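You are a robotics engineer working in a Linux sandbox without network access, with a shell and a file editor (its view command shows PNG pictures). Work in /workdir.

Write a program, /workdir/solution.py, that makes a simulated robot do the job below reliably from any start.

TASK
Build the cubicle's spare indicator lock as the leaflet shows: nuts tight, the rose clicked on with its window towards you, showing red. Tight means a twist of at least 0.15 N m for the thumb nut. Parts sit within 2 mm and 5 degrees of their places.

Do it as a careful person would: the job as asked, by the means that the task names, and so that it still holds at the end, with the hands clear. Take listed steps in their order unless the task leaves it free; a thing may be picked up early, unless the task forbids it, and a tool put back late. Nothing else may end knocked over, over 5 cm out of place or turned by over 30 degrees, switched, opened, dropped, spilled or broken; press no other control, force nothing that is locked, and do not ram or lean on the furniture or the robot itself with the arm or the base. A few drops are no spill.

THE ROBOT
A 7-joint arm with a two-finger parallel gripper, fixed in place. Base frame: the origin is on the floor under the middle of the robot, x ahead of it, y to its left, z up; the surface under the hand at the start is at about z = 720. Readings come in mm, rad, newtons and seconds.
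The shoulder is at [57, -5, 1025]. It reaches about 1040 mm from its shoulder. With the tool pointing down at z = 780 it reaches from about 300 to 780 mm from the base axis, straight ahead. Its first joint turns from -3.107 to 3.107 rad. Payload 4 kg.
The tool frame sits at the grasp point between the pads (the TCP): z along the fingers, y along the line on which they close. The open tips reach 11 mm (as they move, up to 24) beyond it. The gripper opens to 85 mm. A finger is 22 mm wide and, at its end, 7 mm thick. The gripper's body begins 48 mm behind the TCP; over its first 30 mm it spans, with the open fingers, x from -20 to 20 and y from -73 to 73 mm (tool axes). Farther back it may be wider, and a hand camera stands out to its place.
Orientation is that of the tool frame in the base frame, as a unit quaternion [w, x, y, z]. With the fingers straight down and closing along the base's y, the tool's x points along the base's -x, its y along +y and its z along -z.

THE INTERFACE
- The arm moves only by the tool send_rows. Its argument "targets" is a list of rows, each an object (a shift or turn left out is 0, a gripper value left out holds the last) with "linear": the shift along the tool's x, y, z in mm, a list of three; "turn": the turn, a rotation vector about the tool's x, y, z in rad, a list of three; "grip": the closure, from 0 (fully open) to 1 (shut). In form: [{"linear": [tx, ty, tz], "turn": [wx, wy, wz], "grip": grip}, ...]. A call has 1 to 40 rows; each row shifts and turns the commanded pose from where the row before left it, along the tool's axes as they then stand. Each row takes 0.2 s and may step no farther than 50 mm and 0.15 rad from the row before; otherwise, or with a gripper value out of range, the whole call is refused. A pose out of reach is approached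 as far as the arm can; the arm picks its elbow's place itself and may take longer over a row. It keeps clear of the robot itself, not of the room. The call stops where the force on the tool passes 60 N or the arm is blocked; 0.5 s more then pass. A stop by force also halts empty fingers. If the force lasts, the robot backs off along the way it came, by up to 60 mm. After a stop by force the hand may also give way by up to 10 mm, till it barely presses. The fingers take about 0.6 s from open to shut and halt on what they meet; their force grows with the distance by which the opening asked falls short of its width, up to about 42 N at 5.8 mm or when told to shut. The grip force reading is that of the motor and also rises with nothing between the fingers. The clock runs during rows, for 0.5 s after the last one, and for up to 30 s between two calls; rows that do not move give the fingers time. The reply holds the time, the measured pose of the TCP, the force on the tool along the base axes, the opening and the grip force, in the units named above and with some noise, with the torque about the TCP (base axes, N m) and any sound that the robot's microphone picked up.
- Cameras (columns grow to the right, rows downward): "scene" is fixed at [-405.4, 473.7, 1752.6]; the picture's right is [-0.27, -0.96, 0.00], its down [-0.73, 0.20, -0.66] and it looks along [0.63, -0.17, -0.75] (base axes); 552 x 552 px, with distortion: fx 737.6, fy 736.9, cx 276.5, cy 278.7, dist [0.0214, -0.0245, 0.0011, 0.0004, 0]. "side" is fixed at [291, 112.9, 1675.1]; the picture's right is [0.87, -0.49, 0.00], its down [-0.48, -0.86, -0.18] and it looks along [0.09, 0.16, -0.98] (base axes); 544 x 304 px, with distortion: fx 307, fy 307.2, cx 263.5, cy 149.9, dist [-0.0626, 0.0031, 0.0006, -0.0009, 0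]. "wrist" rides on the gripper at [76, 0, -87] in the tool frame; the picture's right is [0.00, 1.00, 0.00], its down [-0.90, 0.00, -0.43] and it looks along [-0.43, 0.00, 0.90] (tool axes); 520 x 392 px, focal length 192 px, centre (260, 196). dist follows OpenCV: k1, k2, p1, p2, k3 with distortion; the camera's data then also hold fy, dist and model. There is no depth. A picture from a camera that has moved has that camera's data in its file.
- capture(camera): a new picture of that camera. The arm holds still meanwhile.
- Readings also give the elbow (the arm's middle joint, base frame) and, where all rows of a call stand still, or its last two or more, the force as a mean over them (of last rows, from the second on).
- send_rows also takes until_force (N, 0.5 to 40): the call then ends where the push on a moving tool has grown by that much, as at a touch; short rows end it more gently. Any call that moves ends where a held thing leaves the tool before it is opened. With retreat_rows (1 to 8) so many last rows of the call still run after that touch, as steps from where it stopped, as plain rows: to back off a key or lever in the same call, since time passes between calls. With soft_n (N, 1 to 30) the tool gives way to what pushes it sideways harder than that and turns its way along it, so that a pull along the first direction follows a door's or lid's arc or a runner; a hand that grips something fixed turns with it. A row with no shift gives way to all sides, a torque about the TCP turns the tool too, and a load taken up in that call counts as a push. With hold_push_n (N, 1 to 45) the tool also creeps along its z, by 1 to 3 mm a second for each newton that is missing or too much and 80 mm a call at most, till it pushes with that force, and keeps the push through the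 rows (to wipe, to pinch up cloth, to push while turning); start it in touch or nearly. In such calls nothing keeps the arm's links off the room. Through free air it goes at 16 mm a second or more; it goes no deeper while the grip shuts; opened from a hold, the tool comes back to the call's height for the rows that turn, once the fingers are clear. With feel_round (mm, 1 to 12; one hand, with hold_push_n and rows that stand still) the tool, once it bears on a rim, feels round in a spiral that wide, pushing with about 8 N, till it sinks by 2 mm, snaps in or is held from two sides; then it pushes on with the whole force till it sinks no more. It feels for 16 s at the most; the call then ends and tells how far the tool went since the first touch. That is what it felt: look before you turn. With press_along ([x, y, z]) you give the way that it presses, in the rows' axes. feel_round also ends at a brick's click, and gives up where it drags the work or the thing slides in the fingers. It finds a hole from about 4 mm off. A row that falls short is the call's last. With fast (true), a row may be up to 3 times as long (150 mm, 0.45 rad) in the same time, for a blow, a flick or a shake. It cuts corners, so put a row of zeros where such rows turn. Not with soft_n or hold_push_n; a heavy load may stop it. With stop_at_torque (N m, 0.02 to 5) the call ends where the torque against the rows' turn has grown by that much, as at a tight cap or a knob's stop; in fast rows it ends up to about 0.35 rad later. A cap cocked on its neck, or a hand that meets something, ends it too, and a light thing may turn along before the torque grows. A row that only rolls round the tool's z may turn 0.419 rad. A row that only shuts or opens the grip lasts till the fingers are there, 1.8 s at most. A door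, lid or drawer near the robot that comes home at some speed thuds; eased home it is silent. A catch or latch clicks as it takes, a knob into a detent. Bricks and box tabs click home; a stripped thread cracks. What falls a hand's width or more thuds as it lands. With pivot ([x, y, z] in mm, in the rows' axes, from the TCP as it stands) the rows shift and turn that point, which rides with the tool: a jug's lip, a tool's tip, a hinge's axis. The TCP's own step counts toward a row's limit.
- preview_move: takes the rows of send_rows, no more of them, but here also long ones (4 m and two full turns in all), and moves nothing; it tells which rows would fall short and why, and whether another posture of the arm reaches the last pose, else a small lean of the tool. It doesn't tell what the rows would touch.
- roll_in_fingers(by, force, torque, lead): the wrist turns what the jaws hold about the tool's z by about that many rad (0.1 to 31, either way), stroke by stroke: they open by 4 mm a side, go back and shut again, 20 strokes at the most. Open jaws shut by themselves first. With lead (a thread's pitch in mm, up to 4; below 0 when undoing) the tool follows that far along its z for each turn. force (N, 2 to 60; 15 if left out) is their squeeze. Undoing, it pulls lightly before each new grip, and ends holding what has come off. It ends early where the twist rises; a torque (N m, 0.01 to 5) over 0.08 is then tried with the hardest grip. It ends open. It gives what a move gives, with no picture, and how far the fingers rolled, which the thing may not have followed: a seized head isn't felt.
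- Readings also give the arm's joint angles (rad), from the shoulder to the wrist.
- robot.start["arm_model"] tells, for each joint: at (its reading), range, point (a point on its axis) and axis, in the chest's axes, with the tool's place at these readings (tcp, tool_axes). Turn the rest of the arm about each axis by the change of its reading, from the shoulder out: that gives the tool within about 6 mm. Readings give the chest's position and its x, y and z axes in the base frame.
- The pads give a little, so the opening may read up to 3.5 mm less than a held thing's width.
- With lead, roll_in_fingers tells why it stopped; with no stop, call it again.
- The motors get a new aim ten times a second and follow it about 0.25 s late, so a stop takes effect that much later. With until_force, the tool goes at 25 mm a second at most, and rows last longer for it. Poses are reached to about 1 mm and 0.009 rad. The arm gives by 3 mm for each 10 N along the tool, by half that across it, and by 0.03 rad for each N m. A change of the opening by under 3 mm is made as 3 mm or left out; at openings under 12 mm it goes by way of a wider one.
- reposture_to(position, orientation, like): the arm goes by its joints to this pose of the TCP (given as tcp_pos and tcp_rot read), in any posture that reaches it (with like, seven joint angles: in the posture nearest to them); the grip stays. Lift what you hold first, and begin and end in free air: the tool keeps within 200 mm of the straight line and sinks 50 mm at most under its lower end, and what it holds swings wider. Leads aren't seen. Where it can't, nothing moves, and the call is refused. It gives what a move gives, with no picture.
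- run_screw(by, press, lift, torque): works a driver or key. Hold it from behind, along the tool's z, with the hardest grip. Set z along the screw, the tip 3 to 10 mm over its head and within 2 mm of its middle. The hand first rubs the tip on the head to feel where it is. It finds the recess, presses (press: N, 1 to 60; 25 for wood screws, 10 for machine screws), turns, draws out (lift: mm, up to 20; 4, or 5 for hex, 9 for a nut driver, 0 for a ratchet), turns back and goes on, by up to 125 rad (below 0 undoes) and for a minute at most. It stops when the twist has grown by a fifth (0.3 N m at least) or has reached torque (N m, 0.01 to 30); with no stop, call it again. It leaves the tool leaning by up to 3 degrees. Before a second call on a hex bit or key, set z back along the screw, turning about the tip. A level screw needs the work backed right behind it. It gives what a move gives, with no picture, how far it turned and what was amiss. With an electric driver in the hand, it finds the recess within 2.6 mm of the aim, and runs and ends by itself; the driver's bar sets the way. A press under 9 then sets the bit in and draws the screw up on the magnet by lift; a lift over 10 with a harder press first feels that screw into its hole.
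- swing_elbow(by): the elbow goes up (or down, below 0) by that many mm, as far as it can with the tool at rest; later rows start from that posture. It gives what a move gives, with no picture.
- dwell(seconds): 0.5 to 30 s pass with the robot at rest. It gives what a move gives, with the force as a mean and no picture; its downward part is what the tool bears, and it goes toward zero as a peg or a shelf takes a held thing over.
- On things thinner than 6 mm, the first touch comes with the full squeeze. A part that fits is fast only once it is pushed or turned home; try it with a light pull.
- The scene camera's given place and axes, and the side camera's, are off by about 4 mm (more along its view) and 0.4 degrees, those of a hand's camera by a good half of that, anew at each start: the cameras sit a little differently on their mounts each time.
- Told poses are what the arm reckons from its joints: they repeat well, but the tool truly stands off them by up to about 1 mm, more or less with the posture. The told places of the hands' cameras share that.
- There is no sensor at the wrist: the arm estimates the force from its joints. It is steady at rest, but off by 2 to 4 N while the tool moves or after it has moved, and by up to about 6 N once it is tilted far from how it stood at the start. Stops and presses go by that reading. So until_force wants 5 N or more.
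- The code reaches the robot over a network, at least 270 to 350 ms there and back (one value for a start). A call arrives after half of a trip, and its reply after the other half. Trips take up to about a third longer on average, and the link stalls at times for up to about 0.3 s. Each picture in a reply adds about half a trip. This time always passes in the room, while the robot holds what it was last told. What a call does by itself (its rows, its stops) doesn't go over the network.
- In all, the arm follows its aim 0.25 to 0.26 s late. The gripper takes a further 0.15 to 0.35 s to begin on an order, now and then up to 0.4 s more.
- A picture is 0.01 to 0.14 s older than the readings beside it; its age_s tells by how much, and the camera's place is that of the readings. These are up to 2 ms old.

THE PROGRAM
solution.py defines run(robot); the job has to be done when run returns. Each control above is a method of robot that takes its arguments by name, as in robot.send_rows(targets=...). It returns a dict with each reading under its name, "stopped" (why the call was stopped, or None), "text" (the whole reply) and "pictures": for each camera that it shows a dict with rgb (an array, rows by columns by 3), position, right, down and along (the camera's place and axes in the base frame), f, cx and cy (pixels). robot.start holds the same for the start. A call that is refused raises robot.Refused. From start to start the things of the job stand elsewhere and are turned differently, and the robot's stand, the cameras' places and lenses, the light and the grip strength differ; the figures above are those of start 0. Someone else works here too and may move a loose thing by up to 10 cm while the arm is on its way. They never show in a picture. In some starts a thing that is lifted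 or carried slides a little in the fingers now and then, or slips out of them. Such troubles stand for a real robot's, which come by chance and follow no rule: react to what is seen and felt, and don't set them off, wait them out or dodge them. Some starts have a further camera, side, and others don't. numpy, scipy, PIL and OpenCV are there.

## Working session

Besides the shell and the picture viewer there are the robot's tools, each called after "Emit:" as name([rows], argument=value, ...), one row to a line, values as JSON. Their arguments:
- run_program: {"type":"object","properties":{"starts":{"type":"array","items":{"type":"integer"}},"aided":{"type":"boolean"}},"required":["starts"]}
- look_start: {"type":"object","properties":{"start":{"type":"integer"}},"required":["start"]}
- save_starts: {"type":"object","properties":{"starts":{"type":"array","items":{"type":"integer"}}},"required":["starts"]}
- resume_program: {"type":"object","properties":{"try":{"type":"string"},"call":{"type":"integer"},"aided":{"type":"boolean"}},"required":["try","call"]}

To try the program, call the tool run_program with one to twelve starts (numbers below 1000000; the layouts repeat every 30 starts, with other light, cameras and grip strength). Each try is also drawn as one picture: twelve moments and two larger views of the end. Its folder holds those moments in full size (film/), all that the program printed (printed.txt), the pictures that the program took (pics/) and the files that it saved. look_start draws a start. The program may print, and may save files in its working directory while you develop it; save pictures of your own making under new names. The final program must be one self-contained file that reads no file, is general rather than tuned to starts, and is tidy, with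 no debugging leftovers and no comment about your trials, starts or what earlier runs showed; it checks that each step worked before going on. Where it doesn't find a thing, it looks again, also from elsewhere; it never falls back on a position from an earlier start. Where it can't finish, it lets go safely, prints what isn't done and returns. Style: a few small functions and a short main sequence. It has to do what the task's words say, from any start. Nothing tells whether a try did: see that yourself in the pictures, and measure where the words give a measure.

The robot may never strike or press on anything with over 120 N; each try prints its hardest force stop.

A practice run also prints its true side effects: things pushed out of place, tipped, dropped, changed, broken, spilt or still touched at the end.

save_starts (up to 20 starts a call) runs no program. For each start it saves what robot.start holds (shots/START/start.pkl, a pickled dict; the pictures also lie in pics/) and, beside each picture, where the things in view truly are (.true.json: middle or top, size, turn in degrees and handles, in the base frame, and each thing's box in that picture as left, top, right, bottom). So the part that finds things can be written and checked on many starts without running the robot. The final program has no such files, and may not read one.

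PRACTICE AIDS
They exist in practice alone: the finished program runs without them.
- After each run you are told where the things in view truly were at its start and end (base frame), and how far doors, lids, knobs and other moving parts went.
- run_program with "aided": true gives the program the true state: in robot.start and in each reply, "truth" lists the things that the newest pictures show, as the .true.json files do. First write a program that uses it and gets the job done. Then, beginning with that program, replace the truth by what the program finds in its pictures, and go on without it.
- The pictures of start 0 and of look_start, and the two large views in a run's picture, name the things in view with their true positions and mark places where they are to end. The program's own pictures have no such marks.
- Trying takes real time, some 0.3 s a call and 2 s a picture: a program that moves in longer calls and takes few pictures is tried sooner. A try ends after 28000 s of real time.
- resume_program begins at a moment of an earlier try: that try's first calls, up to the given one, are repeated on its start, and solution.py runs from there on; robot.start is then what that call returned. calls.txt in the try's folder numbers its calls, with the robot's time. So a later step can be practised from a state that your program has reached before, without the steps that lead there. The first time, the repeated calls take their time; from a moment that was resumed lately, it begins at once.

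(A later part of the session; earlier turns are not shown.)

```bash
cd /workdir && cat src/f_arm.py src/g_bench.py
```

```text
# ---------------------------------------------------------------- the arm

class Arm:
    """Moves the tool to poses in the base frame and takes pictures with the hand camera."""

    def __init__(self, robot):
        self.robot, self.reading = robot, robot.start
        self.mount, self.offset, self.snaps = TOLD_MOUNT, np.zeros(3), 0
        self.aim = self.tool
        model = robot.start["arm_model"]
        first, shoulder, _, elbow, _, wrist, _ = np.array(model["point"])
        self.shoulder = np.add(robot.start["chest position"], (*first[:2], shoulder[2]))
        self.upper, self.fore, self.hand = norm(elbow - shoulder), norm(wrist - elbow), norm(model["tcp"] - wrist)
        self.span = self.upper + self.fore - 7

    @property
    def tool(self):
        w, x, y, z = self.reading["tcp_rot"]
        return pose(self.reading["tcp_pos"] + self.offset, Rotation.from_quat([x, y, z, w]).as_matrix())

    @property
    def gap(self):
        return self.reading["finger_gap"]

    def bearing(self, at):
        return np.arctan2(at[..., 1, 3] - self.shoulder[1], at[..., 0, 3] - self.shoulder[0])

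    def wrist(self, at):
        """From the shoulder to the wrist, with the tool at this pose."""
        return at[..., :3, 3] - self.hand * at[..., :3, 2] - self.shoulder

    def bend(self, poses):
        """The angle between the forearm and the tool at each pose, with the elbow up."""
        wrist = self.wrist(poses)
        far, out = norm(wrist, axis=-1), norm(wrist[..., :2], axis=-1)
        corner = np.arccos(((far ** 2 + self.fore ** 2 - self.upper ** 2) / (2 * far * self.fore)).clip(-1, 1))
        pitch = np.arctan2(wrist[..., 2], out) - corner
        outward = (poses[..., :2, 2] * wrist[..., :2]).sum(-1) / out
        return np.arccos((np.cos(pitch) * outward + np.sin(pitch) * poses[..., 2, 2]).clip(-1, 1))

    def strain(self, poses):
        """How awkward each pose of the tool is for the arm; infinite where it can't be taken."""
        lean, wrist = np.pi - tilt(poses), self.wrist(poses)
        beyond = (norm(wrist, axis=-1) - self.span).clip(0) / self.hand
        cramped = (330 - norm(wrist[..., :2], axis=-1)).clip(0) / 100
        rolled = (abs(wrap(heading(poses) - self.bearing(poses))) - 2.3).clip(0)
        cost = 0.3 * lean + 0.6 * lean ** 2 + 12 * beyond + 2 * cramped ** 2 + 0.8 * rolled ** 2
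        return np.where((lean < 0.95) & (beyond < 0.08) & (cramped < 0.75) & (self.bend(poses) < 1.9), cost, np.inf)

    def reaching(self, target, pivot):
        """The least tilt about pivot that brings the target within reach."""
        bearing = self.bearing(target)
        for angle in np.arange(0, 0.9, 0.005):
            lean = pose(pivot) @ turn(angle * np.sin(bearing), -angle * np.cos(bearing)) @ pose(-pivot)
            if norm(self.wrist(lean @ target)) < self.span:
                break
        return lean

    def lean_and_roll(self, at):
        """The tool's lean from straight down, and its roll from facing away from the robot."""
        axis = np.cross((0, 0, -1.0), at[:3, 2])
        lean = axis / (norm(axis) + 1e-12) * np.arctan2(norm(axis), -at[2, 2])
        return lean, wrap(heading(spin(-lean) @ at[:3, :3]) - self.bearing(at))

    def path(self, start, end, step):
        """Poses along a straight line, rolling the way that keeps the wrist off its stops."""
        (lean0, roll0), (lean1, roll1) = self.lean_and_roll(start), self.lean_and_roll(end)
        roll, joint = wrap(roll1 - roll0), self.reading["joint angles"][6]
        if abs(roll) > 0.3:
            roll = wrap(joint + roll) - joint
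        sweep, way = roll + wrap(self.bearing(end) - self.bearing(start)), (end - start)[:3, 3]
        count = int(max(norm(way) / step, (abs(sweep) + norm(lean1 - lean0)) / 0.145)) + 1
        return np.array([pose(start[:3, 3] + t * way, spin(lean0 + t * (lean1 - lean0)))
                         @ turn(z=roll0 + self.bearing(start) + t * sweep) @ DOWN for t in np.arange(count + 1) / count])

    def call(self, control, **arguments):
        """Returns why the call was stopped, or None."""
        try:
            self.reading = getattr(self.robot, control)(**arguments)
        except self.robot.Refused as refusal:
            raise Trouble(f"{control} was refused: {refusal}") from refusal
        self.snaps += any("heard" in line and "snap" in line for line in self.reading["text"].splitlines())
        return self.reading["stopped"]

    def move(self, *targets, step=45, **options):
        """Goes through the targets. Returns why that ended early, or None."""
        rows, stopped = [], None
        for start, end in zip((self.aim, *targets), targets):
            poses = self.path(start, end, step)
            rows += [{"linear": m[:3, 3].tolist(), "turn": spin_of(m).tolist()} for m in inv(poses[:-1]) @ poses[1:]]
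        while rows and not stopped:
            rows, stopped = rows[40:], self.call("send_rows", targets=rows[:40], **options)
            if not stopped and "out of reach" in self.reading["text"]:
                stopped = "out of reach"
        self.aim = self.tool if stopped else targets[-1]
        return stopped

    def go(self, *targets, step=45):
        """A move that nothing should stop."""
        stopped = self.move(*targets, step=step)
        if stopped:
            raise Trouble(f"the move ended early: {stopped}")
        if np.greater(apart(self.aim, self.tool), (2.5, 0.025)).any():
            dbg("    resync", f6(inv(self.aim) @ self.tool))  #DBG
            self.aim = self.tool

    def settle(self, target, within=0.35):
        """Goes to the target and comes at it again until the joints' friction leaves it close."""
        away = pose(-3 * target[:3, 2] - 2 * self.wrist(target) / self.span) @ target
        self.go(target, step=15)
        for turns in range(8):
            error = (target - self.tool)[:3, 3]
            dbg("    settle", error.round(2))  #DBG
            if norm(error * (1, 1, 0.4)) < within + 0.04 * turns:
                break
            self.aim = pose(-error * max(0.4, 0.85 / (1 + turns))) @ self.aim
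            self.go(away, away, away, target)

    def press(self, push, way=np.zeros(3), **options):
        """Presses straight down while going the given way, and eases off again."""
        count = int(np.clip(norm(way) / 4, 8, 40))
        rows = [{"linear": (way @ self.tool[:3, :3] / count).tolist()}] * count
        stopped = self.call("send_rows", targets=rows, hold_push_n=push, press_along=(-self.tool[2, :3]).tolist(), **options)
        dbg("    pressed", push, options, self.reading["force"], stopped, [l for l in self.reading["text"].split("\n") if "went" in l])  #DBG
        give = 0.62 * max(0, self.reading["force"][2] - 2) * (not stopped)
        self.aim = shift(z=-give) @ self.tool
        self.move(self.tool, step=3)
        dbg("    eased", self.reading["force"], f6(inv(self.aim) @ self.tool))  #DBG

    def open_to(self, gap):
        self.call("send_rows", targets=[{"grip": float(np.clip(1 - gap / 85, 0, 1))}])

    def look(self):
        picture = self.robot.capture(camera="wrist")["pictures"]["wrist"]
        view = View(picture, self.mount, self.gap)
        drift = 0.4 * (view.tool - self.tool)[:3, 3]
        self.offset, self.aim = self.offset + drift, pose(drift) @ self.aim
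        return view

    def viewpoint(self, place, yaw, height, back):
        """A pose of the tool so high over place and so far back from it, with the camera on the side of yaw."""
        target = pose(place) @ turn(z=yaw) @ shift(-back, 0, height) @ DOWN
        return self.reaching(shift(z=10) @ target, place) @ target

    def twisted(self):
        joints = self.reading["joint angles"]
        return abs(joints[2]) > 1.3 or abs(joints[4]) > 1.4 or joints[5] < 0

    def untwist(self, target):
        """Goes to the target by the joints, ending with the elbow up and the wrist bent down."""
        x, y, z, w = Rotation.from_matrix(target[:3, :3]).as_quat()
        like = [self.bearing(target), 0.6, 0, 1.4, 0, 1.1, self.lean_and_roll(target)[1]]
        stopped = self.call("reposture_to", position=(target[:3, 3] - self.offset).tolist(),
                            orientation=[w, x, y, z], like=np.array(like).tolist())
        self.aim = self.tool
        if stopped:
            raise Trouble(f"the change of posture ended early: {stopped}")
# ---------------------------------------------------------------- knowing where things are

class Bench:
    """Where the board, the case and the parts are, and what the hand holds."""

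    def __init__(self, arm):
        self.arm, self.parts = arm, lock_parts()
        self.board, self.case, self.case_lost = None, None, False
        self.load = self.grasp = None  # the part held, and the tool's pose on it

    def things(self, but=None):
        known = [(CASE, self.case)] + [(part.shape, part.at) for part in self.parts if part is not but]
        return [(shape, at) for shape, at in known if at is not None]

    def solids(self, but=None):
        return [(BOARD, self.board), (LEAFLET, self.board @ LEAFLET_PLACE), *self.things(but)]

    def seat(self, part):
        return self.case @ shift(*part.seat)

    def over_case(self, part):
        return (abs(apply(inv(self.case) @ part.at, part.shape.middle)[:2]) < (88, 46)).all()

    def home(self):
        return self.arm.viewpoint(apply(self.board, (0, -25, 0)), heading(self.board) + np.pi / 2, 273, 4)

    def travel(self, target, descend=True):
        """Goes up, across and down to the target, keeping the hand and its load clear."""
        arm, points = self.arm, hand_points(round(self.arm.gap))
        if self.load:
            points = np.vstack([points, apply(inv(self.grasp), self.load.shape.points[::5])])
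        for height in self.board[2, 3] + np.arange(32, 300, 8):
            ends = [shift(z=max(0, height - apply(at, points)[:, 2].min())) @ at for at in (arm.aim, target)]
            up, over, down = (arm.reaching(at, at[:3, 3]) @ at for at in (*ends, target))
            if clearance(apply(arm.path(up, over, 12), points).reshape(-1, 3), self.solids()).min() > 10:
                break
        arm.go(up, up, over, *[over, down] * descend, step=25 if self.load else 45)

    def go_home(self):
        """Takes the hand high over the board, with the arm in a plain posture."""
        with suppress(Trouble):
            self.travel(self.home())
        if self.arm.twisted() or apart(self.arm.tool, self.home())[0] > 10:
            self.arm.untwist(self.home())

    def view(self, place, yaw, height, back):
        self.travel(self.arm.viewpoint(place, yaw, height, back), descend=False)
        return self.arm.look()

    def views_round(self, place, count):
        """Close pictures of place while the tool makes half a turn over it."""
        arm = self.arm
        first = wrap(heading(arm.tool) - arm.bearing(pose(place))).clip(-2.8, 2.8)
        first = first if abs(first) > 0.4 else 0.4
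        yaws = arm.bearing(pose(place)) + first - np.sign(first) * np.linspace(0, np.pi, count)
        return [self.view(place, yaw, 52, 0) for yaw in yaws]

    def move_case(self, at):
        for part in self.parts:
            if part.fitted:
                part.at = levelled(at) @ inv(self.case) @ part.at
        self.case = levelled(at)

    def track_case(self, views, hiding=()):
        """Brings the case's pose up to date, by the cover once that is on."""
        cover = self.parts[3]
        shape, known = (COVER, self.seat(cover)) if cover.fitted else (CASE, self.case)
        others = [thing for thing in (*self.things(), *hiding) if thing[0] is not shape]
        guesses = [known @ shift(*way) for way in grid((0, -3, 3), (0, -3, 3))]
        at, score = best_fit(views, shape, guesses, [5, 5, 0.5 if len(views) > 1 else 0.02, 0.001, 0.001, 0.1], others)
        dbg("  case", len(views), f6(inv(known) @ at), round(score, 2), round(agreement(views, shape, known, others), 2))  #DBG
        self.case_lost = score < (0.22 if len(views) > 1 else 0.12)
        if self.case_lost:
            raise Trouble("the case is not where it was")
        if len(views) > 1 or score > agreement(views, shape, known, others) + 0.18:
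            self.move_case(shift(z=self.case[2, 3] - at[2, 3]) @ at if self.parts[0].fitted else at)


def find_board(bench):
    """Finds the board with the room's cameras, and then from above it."""
    arm, pictures = bench.arm, bench.arm.robot.start["pictures"]
    for sideways in 0, 250, -250, 0:
        found = [at for at in (board_in(picture, BOARD_HEIGHT) for picture in pictures.values()) if at is not None]
        if found:
            break
        arm.go(shift(450, sideways, BOARD_HEIGHT + 330) @ DOWN)
        pictures = {name: arm.robot.capture(camera=name)["pictures"][name] for name in pictures}
    else:
        raise Trouble("the work board is not to be seen")
    bench.board = found[0]
    bench.go_home()
    closer = board_in(arm.robot.capture(camera="wrist")["pictures"]["wrist"], BOARD_HEIGHT)
    if closer is not None:
        bench.board = closer


def overview(bench):
    """Pictures of all of the board and the table around it, from two sides."""
    spots = [(u, 0) for u in (-280, -120, 40, 200)] + [(u, np.pi) for u in (280, 120, -40, -200)]
    return [bench.view(apply(bench.board, (u, -20, 0)), heading(bench.board) + yaw, 103, 38) for u, yaw in spots]


def best_find(views, shape, places, ways, others, solids, enough=0.45):
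    """The likeliest pose of the shape at one of the places, and its likeness. ways: upright or not, or both."""
    best = None, 0
    for place, upright in product(places, ways):
        if best[1] < enough:
            at, score = search(views, shape, place, upright, others, solids)
            best = max(best, (at, score * (1 if upright else 0.9)), key=second)
    return best


def find_case(bench, views):
    """Finds the case in the pictures of the board and then from close by."""
    places = islice(likely_places(views, bench.board, CASE, ()), 3)
    at, score = best_find(views, CASE, places, [True], (), ())
    dbg("rough case", at is not None and f6(inv(bench.board) @ at), round(score, 2))  #DBG
    if score < 0.1:
        raise Trouble("the case is not to be seen")
    reversed_under_cover = bench.parts[3].fitted and at[:, 0] @ bench.case[:, 0] < 0
    bench.move_case(at @ turn(z=np.pi * reversed_under_cover))


def calibrate(bench):
    """Measures how the hand camera sits, on the flat cover, and then finds everything."""
    arm, cover, views = bench.arm, bench.parts[3], overview(bench)
    find_case(bench, views)
    places = (place + (0, 0, 6) for place in islice(likely_places(views, bench.board, cover.shape, bench.things()), 2))
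    at, score = best_find(views, cover.shape, places, [True], bench.things(), ())
    if score < 0.13:
        raise Trouble("the cover is not to be seen")
    close, over = [], shift(*at[:3, 3] + (0, 0, 55)) @ turn(z=arm.bearing(at) + np.pi / 2)
    for yaw, lean in (np.pi, 0), (-2.2, 0), (-1.1, 0), (0, 0), (0, 0.45):
        bench.travel(over @ turn(y=lean) @ turn(z=yaw) @ DOWN @ shift(x=-30))
        close.append(arm.look())
    at, mount = fit_mount(close, cover.shape, levelled(at))
    dbg("mount", f6(inv(TOLD_MOUNT) @ mount), "cover", f6(at), round(score, 2), np.round([agreement([v], cover.shape, at) for v in close], 2))  #DBG
    if min(agreement([view], cover.shape, at) for view in close) < 0.35:
        raise Trouble("the pictures of the cover do not agree")
    arm.mount, cover.at = mount, at
    for view in views:
        view.camera = view.tool @ mount
    find_case(bench, views)
    bench.track_case(bench.views_round(apply(bench.case, CASE.middle), 2))
    board = shift(z=bench.case[2, 3] - bench.board[2, 3]) @ bench.board
    guesses = [board @ shift(*way) for way in grid((-4, 4), (-7, -2.5, 2.5, 7))]
    bench.board, score = best_fit(views, BOARD, guesses, [9, 9, 0.01, 1e-4, 1e-4, 0.05])
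    dbg("board", f6(bench.board), f6(inv(board) @ bench.board), round(score, 2), "case", f6(inv(bench.board) @ bench.case))  #DBG
    identify(bench, views)


def identify(bench, views):
    """Finds the loose parts in the pictures: first where they were, then standing, then lying anyhow."""
    loose = [bench.parts[i] for i in (3, 6, 4, 5, 1, 7, 2, 0) if not bench.parts[i].fitted]
    for part in loose:
        if part.at is not None:
            at = fit(views, part.shape, part.at, [2, 2, 1, 0.02, 0.02, 0.05], others=bench.things(part))
            part.at = at if likeness(views, part.shape, at, bench.things(part)) > part.certain else None
    for ways in [True], [True, False]:
        for part in loose:
            if part.at is None:
                places = likely_places(views, bench.board, part.shape, bench.things())
                places = islice((place for place in places if all(norm(place - decoy) > 25 for decoy in part.decoys)), 7)
                at, score = best_find(views, part.shape, places, ways, bench.things(), bench.solids(), part.certain + 0.06)
                dbg("  find", part.name, len(ways), round(score, 2), at is not None and f6(inv(bench.board) @ at))  #DBG
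                part.at = at if score > part.certain - 0.1 * (False in ways) else None


def survey(bench, part):
    """Looks over everything again; for the wanted part on the case as well."""
    dropped = bench.arm.tool[:3, 3]
    bench.arm.open_to(85)
    views = overview(bench)
    try:
        bench.track_case(views)
    except Trouble:
        find_case(bench, views)
    close = bench.views_round(apply(bench.case, CASE.middle), 3)
    bench.track_case(close)
    identify(bench, views)
    if part.at is None or likeness(views, part.shape, part.at, bench.things(part)) < part.certain - 0.05:
        places = apply(bench.case, grid(np.arange(-80, 81, 20), np.arange(-40, 41, 20), [24 + part.shape.middle[2]]))
        places = sorted(places, key=lambda place: norm(place - dropped))
        taken = [apply(at, shape.middle) for shape, at in bench.things(part) if shape is part.shape]
        places = [place for place in places if all(norm((place - other)[:2]) > 22 for other in taken)]
        at, score = best_find(close, part.shape, places, [True, False], bench.things(part), bench.solids(part), 0.42)
        dbg("  on case", round(score, 2), at is not None and f6(inv(bench.case) @ at))  #DBG
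        part.at = at if score > part.certain else part.at
    if part.at is None:
        part.decoys = ()
        raise Trouble(f"the {part.name} is not to be seen")


def seated(bench, part):
    """Whether the part lies in its seat; a nut, anywhere along its stud."""
    offset = twist_of(inv(bench.seat(part)) @ part.at)
    if part.shape is NUT:
        return norm(offset[:2]) < 2.5 and offset[2] < 2.5 and tilt(part.at) < 0.15
    play = 4 if part.shape is COVER else 1.8  # the cover comes down only on its studs, and then hides the case
    skew = 0.1 if part.shape is HUB else 0.06  # the disc will turn the hub straight
    return norm(offset[:2]) < play and abs(offset[2]) < 1.9 and norm(offset[3:5]) < 0.08 and abs(offset[5]) < skew


def examine(bench, part):
    """Finds the part's pose from close by, or forgets where it is if it isn't there. Returns the pictures."""
    place = apply(part.at, part.shape.middle)
    views = bench.views_round(place, 3)
    if bench.over_case(part):
        bench.track_case(views)
        ways = [shift(z=z) for z in (-6, -3, 0, 3, 6)] + [turn(z=yaw) for yaw in (-0.12, 0.12)]
        guesses = [bench.seat(part) @ way for way in ways]
        part.at, score = best_fit(views, part.shape, guesses, [2, 2, 2, 0.05, 0.05, 0.1], bench.things(part))
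        dbg("  sits", part.name, f6(inv(bench.seat(part)) @ part.at), round(score, 2), round(likeness(views, part.shape, part.at, bench.things(part)), 2))  #DBG
        if seated(bench, part) and likeness(views, part.shape, part.at, bench.things(part)) > 0.27:
            return views
    scene = [place], [True, False], bench.things(part), bench.solids(part)
    at, score = best_find(views, part.shape, *scene, enough=0.53)
    rival = {NUT: HUB, HUB: NUT}.get(part.shape)
    dbg("  examine", part.name, round(score, 2), at is not None and f6(inv(bench.board) @ at))  #DBG
    if score < 0.28 or rival and score < 0.45 and best_find(views, rival, *scene)[1] > score + 0.06:
        part.at, part.decoys = None, (*part.decoys, place)
        raise Trouble(f"the {part.name} is not where it was")
    at = at @ shift(z=12) @ DOWN if part.shape is NUT and tilt(at) > np.pi / 2 else at
    level = fit(views, part.shape, levelled(at), [3, 3, 3, 0.001, 0.001, 0.1], (1.5, 1, 1), bench.things(part))
    part.at, part.decoys = level if tilt(at) < 0.06 else at, ()
    return views
```

```bash
cd /workdir && cat src/h_plan.py
```

```text
# ---------------------------------------------------------------- choosing how to grip and where to put

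@dataclass
class Plan:
    grasp: np.ndarray  # the tool's pose in the part's frame
    width: float
    room: float  # between the fingers and the nearest thing
    goal: np.ndarray
    seats: bool  # whether the goal is the part's seat, or only a better place to take it from


def free_spots(bench, part, near):
    """A few empty places on the board, handy for the arm and near the given one."""
    spots = apply(bench.board, grid(np.arange(-240, 241, 20), np.arange(-95, 66, 20), [0]))
    cost = abs(norm((spots - bench.arm.shoulder)[:, :2], axis=1) - 540) + 0.3 * norm(spots - near, axis=1)
    patch, chosen = grid(*[np.linspace(-1, 1, 15) * (part.shape.radius + 22)] * 2, [3]), []
    for spot in spots[np.argsort(cost)]:
        if all(norm(spot - other) > 70 for other in chosen) and clearance(spot + patch, bench.solids(part)).min() > 2.5:
            chosen.append(spot)
    return chosen[:3]


def laid_at(spot, shape, axes):
    """The pose, turned like axes, in which the shape's middle is over the spot and its lowest point on it."""
    return pose(spot - (*(axes @ shape.middle)[:2], (shape.points @ axes[2]).min()), axes)


def destinations(bench, part):
    """Sets of goals, each with a penalty: the seat, or a free spot with the part more or less righted."""
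    spots, lean = free_spots(bench, part, part.at[:3, 3]), tilt(part.at)
    if lean < (0.6 if part.shape is COVER else 0.12):
        yield [bench.seat(part) @ turn(z=yaw) for yaw in round_about(12 if part.shape is NUT else 1)], 0
    axis = np.cross(part.at[:3, 2], (0, 0, 1)) / (np.sin(lean) + 1e-9)
    for left, penalty in (0, 2.5), (0.5 * (part.shape is NUT), 3), (lean - 1.75, 5), (lean, 7):
        if spots and 0 <= left <= lean:
            turns = spin(np.outer(round_about(12), (0, 0, 1))) @ spin(axis * (lean - left)) @ part.at[:3, :3]
            goals = [laid_at(spot, part.shape, axes) for spot in spots for axes in turns]
            yield [goal for goal in goals if left < 0.9 or goal[:2, 2] @ goal[:2, 3] < 0], penalty


def choose_plan(bench, part):
    """The handiest grip and goal with which the hand stays clear of everything, or None."""
    grasps, widths, costs = part.grasps
    tools, solids, options = part.at @ grasps, bench.solids(part), []
    costs = costs + bench.arm.strain(tools)
    for miss in part.misses:
        costs += 0.5 * (norm((tools - miss)[:, :3, :3], axis=(1, 2)) < 0.3)
    for goals, penalty in destinations(bench, part):
        strains = np.array([bench.arm.strain(goal @ grasps) for goal in goals])
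        totals = costs + strains.min(0) + (penalty or np.where(tilt(grasps) > np.pi - 0.45, 0, np.inf))
        options += [(totals[i], i, goals[strains[:, i].argmin()], not penalty) for i in np.flatnonzero(np.isfinite(totals))]
    best, least = None, np.inf
    for cost, i, goal, seats in sorted(options, key=lambda option: option[0]):
        if cost >= least:
            break
        points = apply(grasps[i], hand_points(widths[i] + 0.8, widths[i] + 4.5))
        if part.shape.distance(points).min() > 0:
            ends = np.array([part.at, shift(z=seats * (part.slack - 0.5)) @ goal])
            room = clearance(apply(ends, points).reshape(-1, 3), solids).min()
            grazes = part.shape.distance(apply(grasps[i] @ shift(z=2), hand_points(widths[i] + 4.5, widths[i] + 10))).min() < 0.5
            cost += 0.25 * max(0, 3 - room) + 1.5 * grazes
            if room > 0.5 and cost < least:
                best, least = Plan(grasps[i], widths[i], room, goal, seats), cost
    best and dbg(f"  plan {part.name} cost {least:.2f} seats {best.seats} room {best.room:.1f} w {best.width} grasp", best.grasp[:3, 3].round(1), f"lean {180 - np.degrees(tilt(best.grasp)):.0f}", "tool lean/roll", [np.degrees(np.r_[norm(l), r]).round().tolist() for l, r in (bench.arm.lean_and_roll(m @ best.grasp) for m in (part.at, best.goal))])  #DBG
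    return best
```

```bash
cd /workdir && cat src/i_steps.py
```

```text
# ---------------------------------------------------------------- the steps

def pick(bench, part, plan):
    arm, others = bench.arm, bench.things(part)
    arm.open_to(plan.width + min(10, 4.5 + plan.room))
    bench.travel(part.at @ plan.grasp @ shift(z=-30))
    views = [arm.look()]
    at = fit(views, part.shape, part.at, [3, 3, 0.05, 0.003, 0.003, 0.05], others=others, frame=plan.grasp)
    dbg("  pregrasp", f6(inv(part.at @ plan.grasp) @ at @ plan.grasp), round(likeness(views, part.shape, at, others), 2))  #DBG
    if likeness(views, part.shape, at, others) < 0.22 or apart(at @ plan.grasp, part.at @ plan.grasp)[0] > 2:
        raise Trouble(f"the {part.name} is no longer where it was")
    planned = part.at @ plan.grasp
    target = arm.reaching(planned, apply(planned, (0, 0, 18))) @ planned
    part.misses += (planned,)
    arm.settle(target @ shift(z=-16), 0.7)
    if arm.move(target, step=4, until_force=8) or (inv(target) @ arm.tool)[2, 3] < -2:
        raise Trouble(f"the fingers met something beside the {part.name}")
    arm.open_to(0)
    dbg("  gripped", arm.gap, arm.reading["finger_force"], f6(inv(planned) @ arm.tool))  #DBG
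    if not -3.5 < arm.gap - plan.width < 2:
        raise Trouble(f"the fingers did not close on the {part.name} as planned")
    if not (plan.seats and bench.over_case(part)):
        part.refuge = part.at if plan.seats else plan.goal
    along_pads = twist_of(inv(planned) @ arm.tool) * (1, 0, 1, 0, 1, 0)
    bench.load, bench.grasp = part, plan.grasp @ twist(along_pads)
    part.at, part.fast, part.misses = None, False, part.misses[:-1]
    arm.go(shift(z=20) @ arm.aim, step=8)


def measure_load(bench, view):
    """Measures how the part sits in the fingers. Returns whether it is still where it was gripped."""
    shape, guess = bench.load.shape, view.tool @ inv(bench.grasp)
    firm = fit([view], shape, guess, [1.5, 0.3, 0.05, 0.005, 0.005, 0.05], frame=bench.grasp)
    slips = [guess @ bench.grasp @ twist(way) @ inv(bench.grasp)
             for way in np.vstack([np.eye(6), -np.eye(6)])[[0, 2, 5, 6, 8, 11]] * (3, 0, 3, 0, 0, 0.15)]
    fits = [fit([view], shape, slip, [3, 0.3, 3, 0.005, 0.08, 0.15], frame=bench.grasp) for slip in slips]
    slid = max(fits, key=lambda at: agreement([view], shape, at))
    scores = [agreement([view], shape, at) for at in (firm, slid)]
    dbg("  held", bench.arm.gap, *[f"{f6(inv(view.tool) @ at @ bench.grasp)} {s:.2f}" for at, s in zip((firm, slid), scores)], true_held(bench, view))  #DBG
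    held = apart(firm, guess)[0] < 1.3 and scores[0] > max(0.14, 0.7 * scores[1])
    bench.grasp = inv(blend(guess, firm) if held else slid) @ view.tool
    return held


def lower(bench, goal, depth):
    """Takes the load straight down to the goal, or until it bears on something."""
    arm, target = bench.arm, goal @ bench.grasp
    target = arm.reaching(shift(z=depth) @ target, goal[:3, 3]) @ target
    arm.settle(shift(z=depth + 2) @ target)
    stopped = arm.move(shift(z=-3) @ target, step=1, until_force=7)
    dbg("  lowered", f6(inv(goal) @ arm.tool @ inv(bench.grasp)), arm.reading["force"], bool(stopped))  #DBG


def release(bench):
    """Opens the fingers as far as there is room, and draws them back."""
    arm, part = bench.arm, bench.load
    arm.go(arm.tool)
    part.at, bench.load = arm.tool @ inv(bench.grasp), None
    room = clearance(apply(arm.tool, hand_points(round(arm.gap) + 5) + (0, 0, -4)), bench.solids(part)).min()
    arm.open_to(arm.gap + 5 + np.clip(2 * room - 2, 0, 5))
    arm.move(arm.aim @ shift(z=-10), step=3)
    arm.go(arm.aim @ shift(z=-15), step=8)


def set_down(bench, goal):
    bench.travel(shift(z=18) @ goal @ bench.grasp)
    lower(bench, shift(z=-4) @ goal, 12)
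    release(bench)


def drag_cover(bench, cover):
    """Drags the cover by its ring till its end overhangs the board: it is too thin to pinch off a flat top."""
    arm, ring = bench.arm, apply(cover.at, (-14, 0, 2))
    ends = apply(bench.board, grid([-279], (-22, 0, 25, 50, 75, 100), [2]))
    end = max(ends, key=lambda end: min(32, clearance(np.linspace(ring, end, 40)[8:], bench.things(cover)).min()))
    target = pose(ring) @ turn(z=arm.bearing(cover.at)) @ DOWN @ shift(z=-tip_depth(0))
    target = arm.reaching(shift(z=15) @ target, ring) @ target
    arm.open_to(0)
    bench.travel(shift(z=15) @ target)
    arm.move(shift(z=-6) @ target, step=1, until_force=6)
    way = (end - ring) * (1, 1, 0)
    for share in 0, 0.5, 0.5:
        arm.press(10, share * way)
    arm.go(shift(z=30) @ arm.aim, step=8)
    cover.at = levelled(pose(end - ring) @ cover.at)


def click_on(arm, part):
    """Presses the part home. Returns whether it was heard to click."""
    snaps = arm.snaps
    for options in {}, {"feel_round": 3}:
        if not part.fast:
            arm.press(30, **options)
            part.fast = arm.snaps > snaps
    return part.fast


def centre_hub(bench):
    """Turns the held disc to and fro, which leaves the hub in the middle of the play on its stem."""
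    seat = shift(z=1.5) @ bench.seat(bench.load)
    here = shift(*(bench.arm.tool @ inv(bench.grasp))[:2, 3] - seat[:2, 3]) @ seat
    for yaw in 0.11, -0.045, 0:
        target = here @ turn(z=yaw) @ bench.grasp
        bench.arm.go(bench.arm.reaching(target, here[:3, 3]) @ target)


def insert(bench, part, turned):
    """Takes the part into its seat, turned from it as given, and lets go of it there."""
    arm = bench.arm

    def height():
        dbg("    at", f6(inv(bench.seat(part) @ turned) @ arm.tool @ inv(bench.grasp)))  #DBG
        return (inv(bench.seat(part)) @ arm.tool @ inv(bench.grasp))[2, 3]
    for reach, skew in (1.5, 0), (2, 0.1), (3, -0.1):
        hover = shift(z=part.depth + 12) @ bench.seat(part) @ turned @ bench.grasp
        arm.go(hover, step=8) if skew else bench.travel(hover)
        view = arm.look()
        if not measure_load(bench, view):
            raise Trouble(f"the {part.name} has slid in the fingers")
        bench.track_case([view], [(part.shape, view.tool @ inv(bench.grasp))])
        lower(bench, bench.seat(part) @ turned @ turn(z=skew * (part.shape is DISC)), part.depth)
        if height() > part.slack:
            arm.press(8, feel_round=reach)
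        if height() < part.slack and (part.shape is not ROSE or click_on(arm, part)):
            if part.shape is DISC:
                centre_hub(bench)
            return release(bench)
    raise Trouble(f"the {part.name} does not go in")


def tighten(bench, part):
    """Rolls the nut down its stud until the twist rises; first back a little if it jammed before."""
    arm, place = bench.arm, apply(bench.seat(part), (0, 0, tip_depth(20) - 1))
    astride = pose(place) @ turn(z=arm.bearing(pose(place)) + 1.2) @ DOWN
    astride = arm.reaching(astride, place - (0, 0, 16)) @ astride

    def roll(by, **options):
        """Returns whether the nut stopped turning: the twist rose, or the hardest grip slipped."""
        arm.go(shift(z=18) @ astride)
        arm.settle(astride, 0.6)
        stopped = arm.call("roll_in_fingers", by=by, lead=float(np.sign(by)), **options)
        dbg("  rolled", arm.reading.get("fingers rolled"), stopped, arm.reading["time"], arm.reading["joint angles"])  #DBG
        rolled, arm.aim = arm.reading["fingers rolled"], arm.tool
        if stopped and "twist" not in stopped:
            raise Trouble(f"turning the {part.name} ended early: {stopped}")
        arm.go(shift(z=18) @ arm.aim, step=8)
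        return bool(stopped) or rolled < 0.8 * by

    arm.open_to(31)
    bench.travel(shift(z=18) @ astride)
    if part.fast:
        part.fast = False
        roll(-3, force=30, torque=0.4)
    part.fast = any(roll(15, force=20, torque=NUT_TORQUE) for _ in range(4))


def let_go(bench):
    """Puts down what the hand still holds, and takes the hand clear."""
    arm = bench.arm
    for _ in range(2):
        with suppress(Trouble):
            if bench.load and arm.gap > 5:
                set_down(bench, bench.load.refuge)
    with suppress(Trouble):
        bench.load = None
        arm.open_to(arm.gap + 5)
        arm.move(shift(z=25) @ arm.aim, step=8)
        if arm.twisted() and bench.board is not None:
            bench.go_home()


def handle(bench, part):
    """Takes the part to its seat, or to where it is easier to grip."""
    plan = choose_plan(bench, part)
    if plan:
        pick(bench, part, plan)
        insert(bench, part, inv(bench.seat(part)) @ plan.goal) if plan.seats else set_down(bench, plan.goal)
    elif part.shape is COVER:
        drag_cover(bench, part)
    else:
        raise Trouble(f"there is no way to grip the {part.name}")


def fit_part(bench, part):
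    """Looks at the part and brings it a step nearer to being fitted. Returns whether it was."""
    if part.at is None or bench.case_lost:
        survey(bench, part)
    bench.arm.open_to(85)
    views = examine(bench, part)
    if not seated(bench, part) or part.shape is ROSE and not part.fast:
        handle(bench, part)
    elif part.shape is NUT and not (part.fast and (inv(bench.seat(part)) @ part.at)[2, 3] < -4.5):
        tighten(bench, part)
    else:
        part.fitted = True
        bench.track_case(views)
    return part.fitted


def find_things(bench):
    find_board(bench)
    calibrate(bench)
    return True


def persist(tries, step, bench, *arguments):
    """Repeats a step until it is done. Returns whether it is."""
    for _ in range(tries):
        dbg("==", [a.name for a in arguments], "t", bench.arm.reading["time"], "call", bench.arm.robot.n)  #DBG
        try:
            if step(bench, *arguments):
                return True
        except Trouble as trouble:
            print(f"Trouble: {trouble}.")
            let_go(bench)
    return False


def run(robot):
    bench = Bench(Arm(robot))
    if persist(4, find_things, bench):
        all(persist(16, fit_part, bench, part) for part in bench.parts)
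        with suppress(Trouble):
            bench.go_home()
    missing = [part.name for part in bench.parts if not part.fitted]
    print(f"Not fitted: {', '.join(missing)}." if missing else "The lock is assembled.")
```

```bash
cd /workdir && cat tail.py fault.py f1.py show.sh dev.py mkresume.py && ls runs | tail -40 && nproc
```

```text
import pickle, sys as _sys, time as _time
LOG=[]; CALLS=[]
def f6(m):
    t=twist_of(m); return np.r_[t[:3].round(1),np.degrees(t[3:]).round(1)].tolist()
_OUT=[]
def dbg(*a): _OUT.append(' '.join(map(str,a)))
_print=print
def print(*a): dbg(*a); _print(*a)
def true_held(b,v):
    tr=LOG[-1]['truth']
    if not tr: return ''
    w=b.load.name.split()[-1]; off={'block':(-3,0,-6.5),'hub':(-6,0,-9.5),'bar':(0,0,-7),'cover':(0,0,-2.5),'nut':(0,0,-6),'disc':(0,0,-9),'rose':(0,0,-7)}[w]
    ts=[t for t in tr if w in t['name']]
    if not ts: return 'unseen'
    at=v.tool@inv(b.grasp); c=apply(at,-np.array(off)); t=min(ts,key=lambda t:norm(c-t['centre']))
    return f"true {((t['centre']-c-(b.bias if hasattr(b,'bias') else 0))@v.tool[:3,:3]).round(1).tolist()} T{t['tilt']}"
class Spy:
    def __init__(s,r): s.r=r; s.start=r.start; s.n=0; s.Refused=r.Refused; s.last=r.start
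    def __getattr__(s,k):
        def f(**kw):
            r=getattr(s.r,k)(**kw); s.n+=1
            if k=='capture':
                fr=_sys._getframe(1); names=[]
                while fr and len(names)<5: names.append(fr.f_code.co_name); fr=fr.f_back
                b=BENCH[0]
                LOG.append(dict(n=s.n,tag=names,pic=r['pictures'][kw['camera']],reading={k:x for k,x in s.last.items() if k not in('pictures','truth')},truth=r.get('truth'),mount=b.arm.mount,board=b.board,case=b.case,load=b.load and b.load.name,grasp=b.grasp,parts={p.name:(p.at,p.fitted) for p in b.parts}))
            else:
                s.last=r; CALLS.append((s.n,k,{a:x for a,x in kw.items() if a!='targets'},len(kw.get('targets',())),{a:x for a,x in r.items() if a not in('pictures','truth','text')}))
                odd=[l for l in r['text'].split('\n') if 'heard' in l or 'out of reach' in l]
                st=r.get('stopped')
                if odd or st and 'as much as was asked' not in st and 'twist at' not in st: dbg('   !call',s.n,k,r.get('time'),r.get('tcp_pos'),r.get('finger_gap'),(st or '').split('; the commanded')[0][:170],odd)
            return r
        return f
BENCH=[None]
_init=Bench.__init__
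def _i(self,arm): _init(self,arm); BENCH[0]=self
Bench.__init__=_i
_run=run
def run(robot):
    t=_time.time(); c=_time.process_time()
    try: _run(Spy(robot))
    finally:
        open('dbg.txt','w').write('\n'.join(_OUT)+'\n'); pickle.dump(LOG,open('log.pkl','wb')); pickle.dump(CALLS,open('calls.pkl','wb')); print('real',round(_time.time()-t),'cpu',round(_time.process_time()-c),'pics',len(LOG))
_id=identify
def identify(b,views):
    tr=LOG[-1]['truth']
    if tr and not hasattr(b,'bias'):
        t=[t for t in tr if 'case' in t['name']]
        if t: b.bias=t[0]['centre']-apply(b.case,(0,0,21)); dbg('bias',b.bias.round(1))
    _id(b,views)
import random as _random
_travel=Bench.travel
FAULT=dict(left={})
def _tr(b,target,descend=True):
    if b.load and _sys._getframe(1).f_code.co_name=='insert':
        rng=FAULT.setdefault('rng',_random.Random(int(abs(b.arm.robot.start['tcp_pos'][0])*100)+SEED))
        n=FAULT['left'].get(b.load.name,0); FAULT['left'][b.load.name]=n+1
        if n==0 and rng.random()<PROB.get(b.load.name.split()[-1],PROB['*']):
            arm=b.arm; go=arm.go; t=rng.uniform(*SPAN)
            def part_way(up,_,over,*rest,step):
                del arm.go
                p=arm.path(up,over,4); mid=p[int(t*(len(p)-1))]
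                arm.go(up,up,mid,step=step); dbg('  DROP',b.load.name,round(t,2),f6(inv(b.board)@arm.tool@inv(b.grasp)))
                arm.open_to(arm.gap+25); arm.open_to(0); raise Trouble('dropped on purpose')
            arm.go=part_way
    _travel(b,target,descend)
Bench.travel=_tr
SEED=1; PROB={'*':0.55,'cover':1.0}; SPAN=(0.0,1.0)
#!/bin/bash
grep -v "settle" runs/$1*/dbg.txt -h | sed -e 's/-0\.0\b/0/g; s/\b0\.0\b/0/g; s/\.0\b//g; s/, / /g; s/tool lean.roll//; s/the tool went since the first touch//; s/stopped in row [0-9]*: //; s/send_rows//; s/click block/block/; s/crank hub/hub/; s/latch bar/bar/; s/the twist at the wrist rose to the torque asked for/TWIST/; s/it sank and bears again or is held from two sides/SANK/'
import pickle, sys, importlib.util
import numpy as np, cv2
from crops import grid
def load(path='solution.py'):
    sp=importlib.util.spec_from_file_location('S',path); S=importlib.util.module_from_spec(sp); sys.modules['S']=S; sp.loader.exec_module(S); return S
def f6(m):
    from scipy.spatial.transform import Rotation
    return np.r_[m[:3,3].round(2),np.degrees(Rotation.from_matrix(m[:3,:3]).as_rotvec()).round(2)].tolist()
def bright(im): return (255*(im/max(50,np.percentile(im,99.5))).clip(0,1)**.65).astype(np.uint8)
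def overlay(v,shape,M,size=380,pad=8,others=(),label=''):
    near,uv,n,seen=(a[0] for a in v.outline(shape,M[None],others))
    if not seen.any(): return np.zeros((10,10,3),np.uint8)
    uv,n=uv[seen],n[seen]; d,w=v.nearest_edges(uv,n,1)
    lo=(uv.min(0)-pad).astype(int).clip(0); hi=(uv.max(0)+pad).astype(int)
    im=bright(v.rgb[lo[1]:hi[1],lo[0]:hi[0],::-1]); s=size/max(im.shape[:2])
    im=cv2.resize(im,None,fx=s,fy=s,interpolation=cv2.INTER_CUBIC)
    for q,dd,ww in zip(uv,d,w): cv2.circle(im,tuple((((q-lo+.5)*s-.5)*16).astype(int)),16,(0,255,0) if abs(dd)<.7 and ww>.3 else (0,0,255),-1,cv2.LINE_AA,4)
    cv2.putText(im,label,(3,14),0,.45,(0,255,255),1)
    return im
import glob
def logs(pat='runs/01[01]_start*/log.pkl'):
    for f in sorted(glob.glob(pat),key=lambda f:int(f.split('start')[1].split('/')[0])):
        yield int(f.split('start')[1].split('/')[0]),pickle.load(open(f,'rb'))
OFF={'click block':(-3,0,-6.5),'crank hub':(-6,0,-9.5),'sliding latch bar':(0,0,-7),'cover plate':(0,0,-2.5),'thumb nut':(0,0,-6),'red and blue indicator disc':(0,0,-9),'window rose':(0,0,-7)}
def board_of(S,log):
    cp=[t for t in log[0]['truth'] if t['name']=='cover plate'][0]
    return S.pose([*cp['centre'][:2],729])@S.turn(z=np.radians(cp['yaw']))@S.shift(y=75)
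def rlog(run): return pickle.load(open(glob.glob(f'runs/{run}*/log.pkl')[0],'rb'))
def view_of(S,r): return S.View(r['pic'],r['mount'],r['reading']['finger_gap'])
def true_of(r,word): return [(t['centre'],t['yaw'],t['tilt']) for t in r['truth'] or [] if word in t['name']]
"""usage: mkresume.py RUN CALL : state after the last capture at or before CALL -> state.py"""
import sys,pickle,base64,glob
import numpy as np
L=pickle.load(open(glob.glob(f'runs/{sys.argv[1]}*/log.pkl')[0],'rb')); n=int(sys.argv[2])
r=[r for r in L if r['n']>=n][0]
st=pickle.load(open(glob.glob('shots/*/start.pkl')[0],'rb'))
d=dict(mount=r['mount'].tolist(),board=r['board'].tolist(),case=r['case'].tolist(),parts={k:(None if a is None else a.tolist(),f) for k,(a,f) in r['parts'].items()},model=st['arm_model'])
open('state.py','w').write(f'''STATE={d!r}
def find_things(b):
    b.arm.mount=np.array(STATE['mount']); b.board=np.array(STATE['board']); b.case=np.array(STATE['case'])
    for p in b.parts:
        a,p.fitted=STATE['parts'][p.name]; p.at=None if a is None else np.array(a)
    return True
_fp=fit_part
def fit_part(b,p): return p.fitted or _fp(b,p)
_ai=Arm.__init__
def _ai2(self,robot):
    robot.start.setdefault('arm_model',STATE['model']); _ai(self,robot)
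Arm.__init__=_ai2
''')
print(r['n'],r['tag'],{k:f for k,(a,f) in r['parts'].items()})
011_start26
011_start4
011_start6
011_start8
012_start35
013_start33
013_start52
014_start33
015_start31
015_start32
015_start36
015_start47
015_start50
015_start82
017_start32
017_start38
017_start41
017_start49
017_start50
017_start54
017_start56
017_start60
017_start63
017_start82
018_start38
018_start60
019_start32
020_start32
021_start100
021_start103
021_start104
021_start105
021_start106
021_start108
021_start111
021_start115
021_start118
021_start119
021_start91
021_start97
2
```

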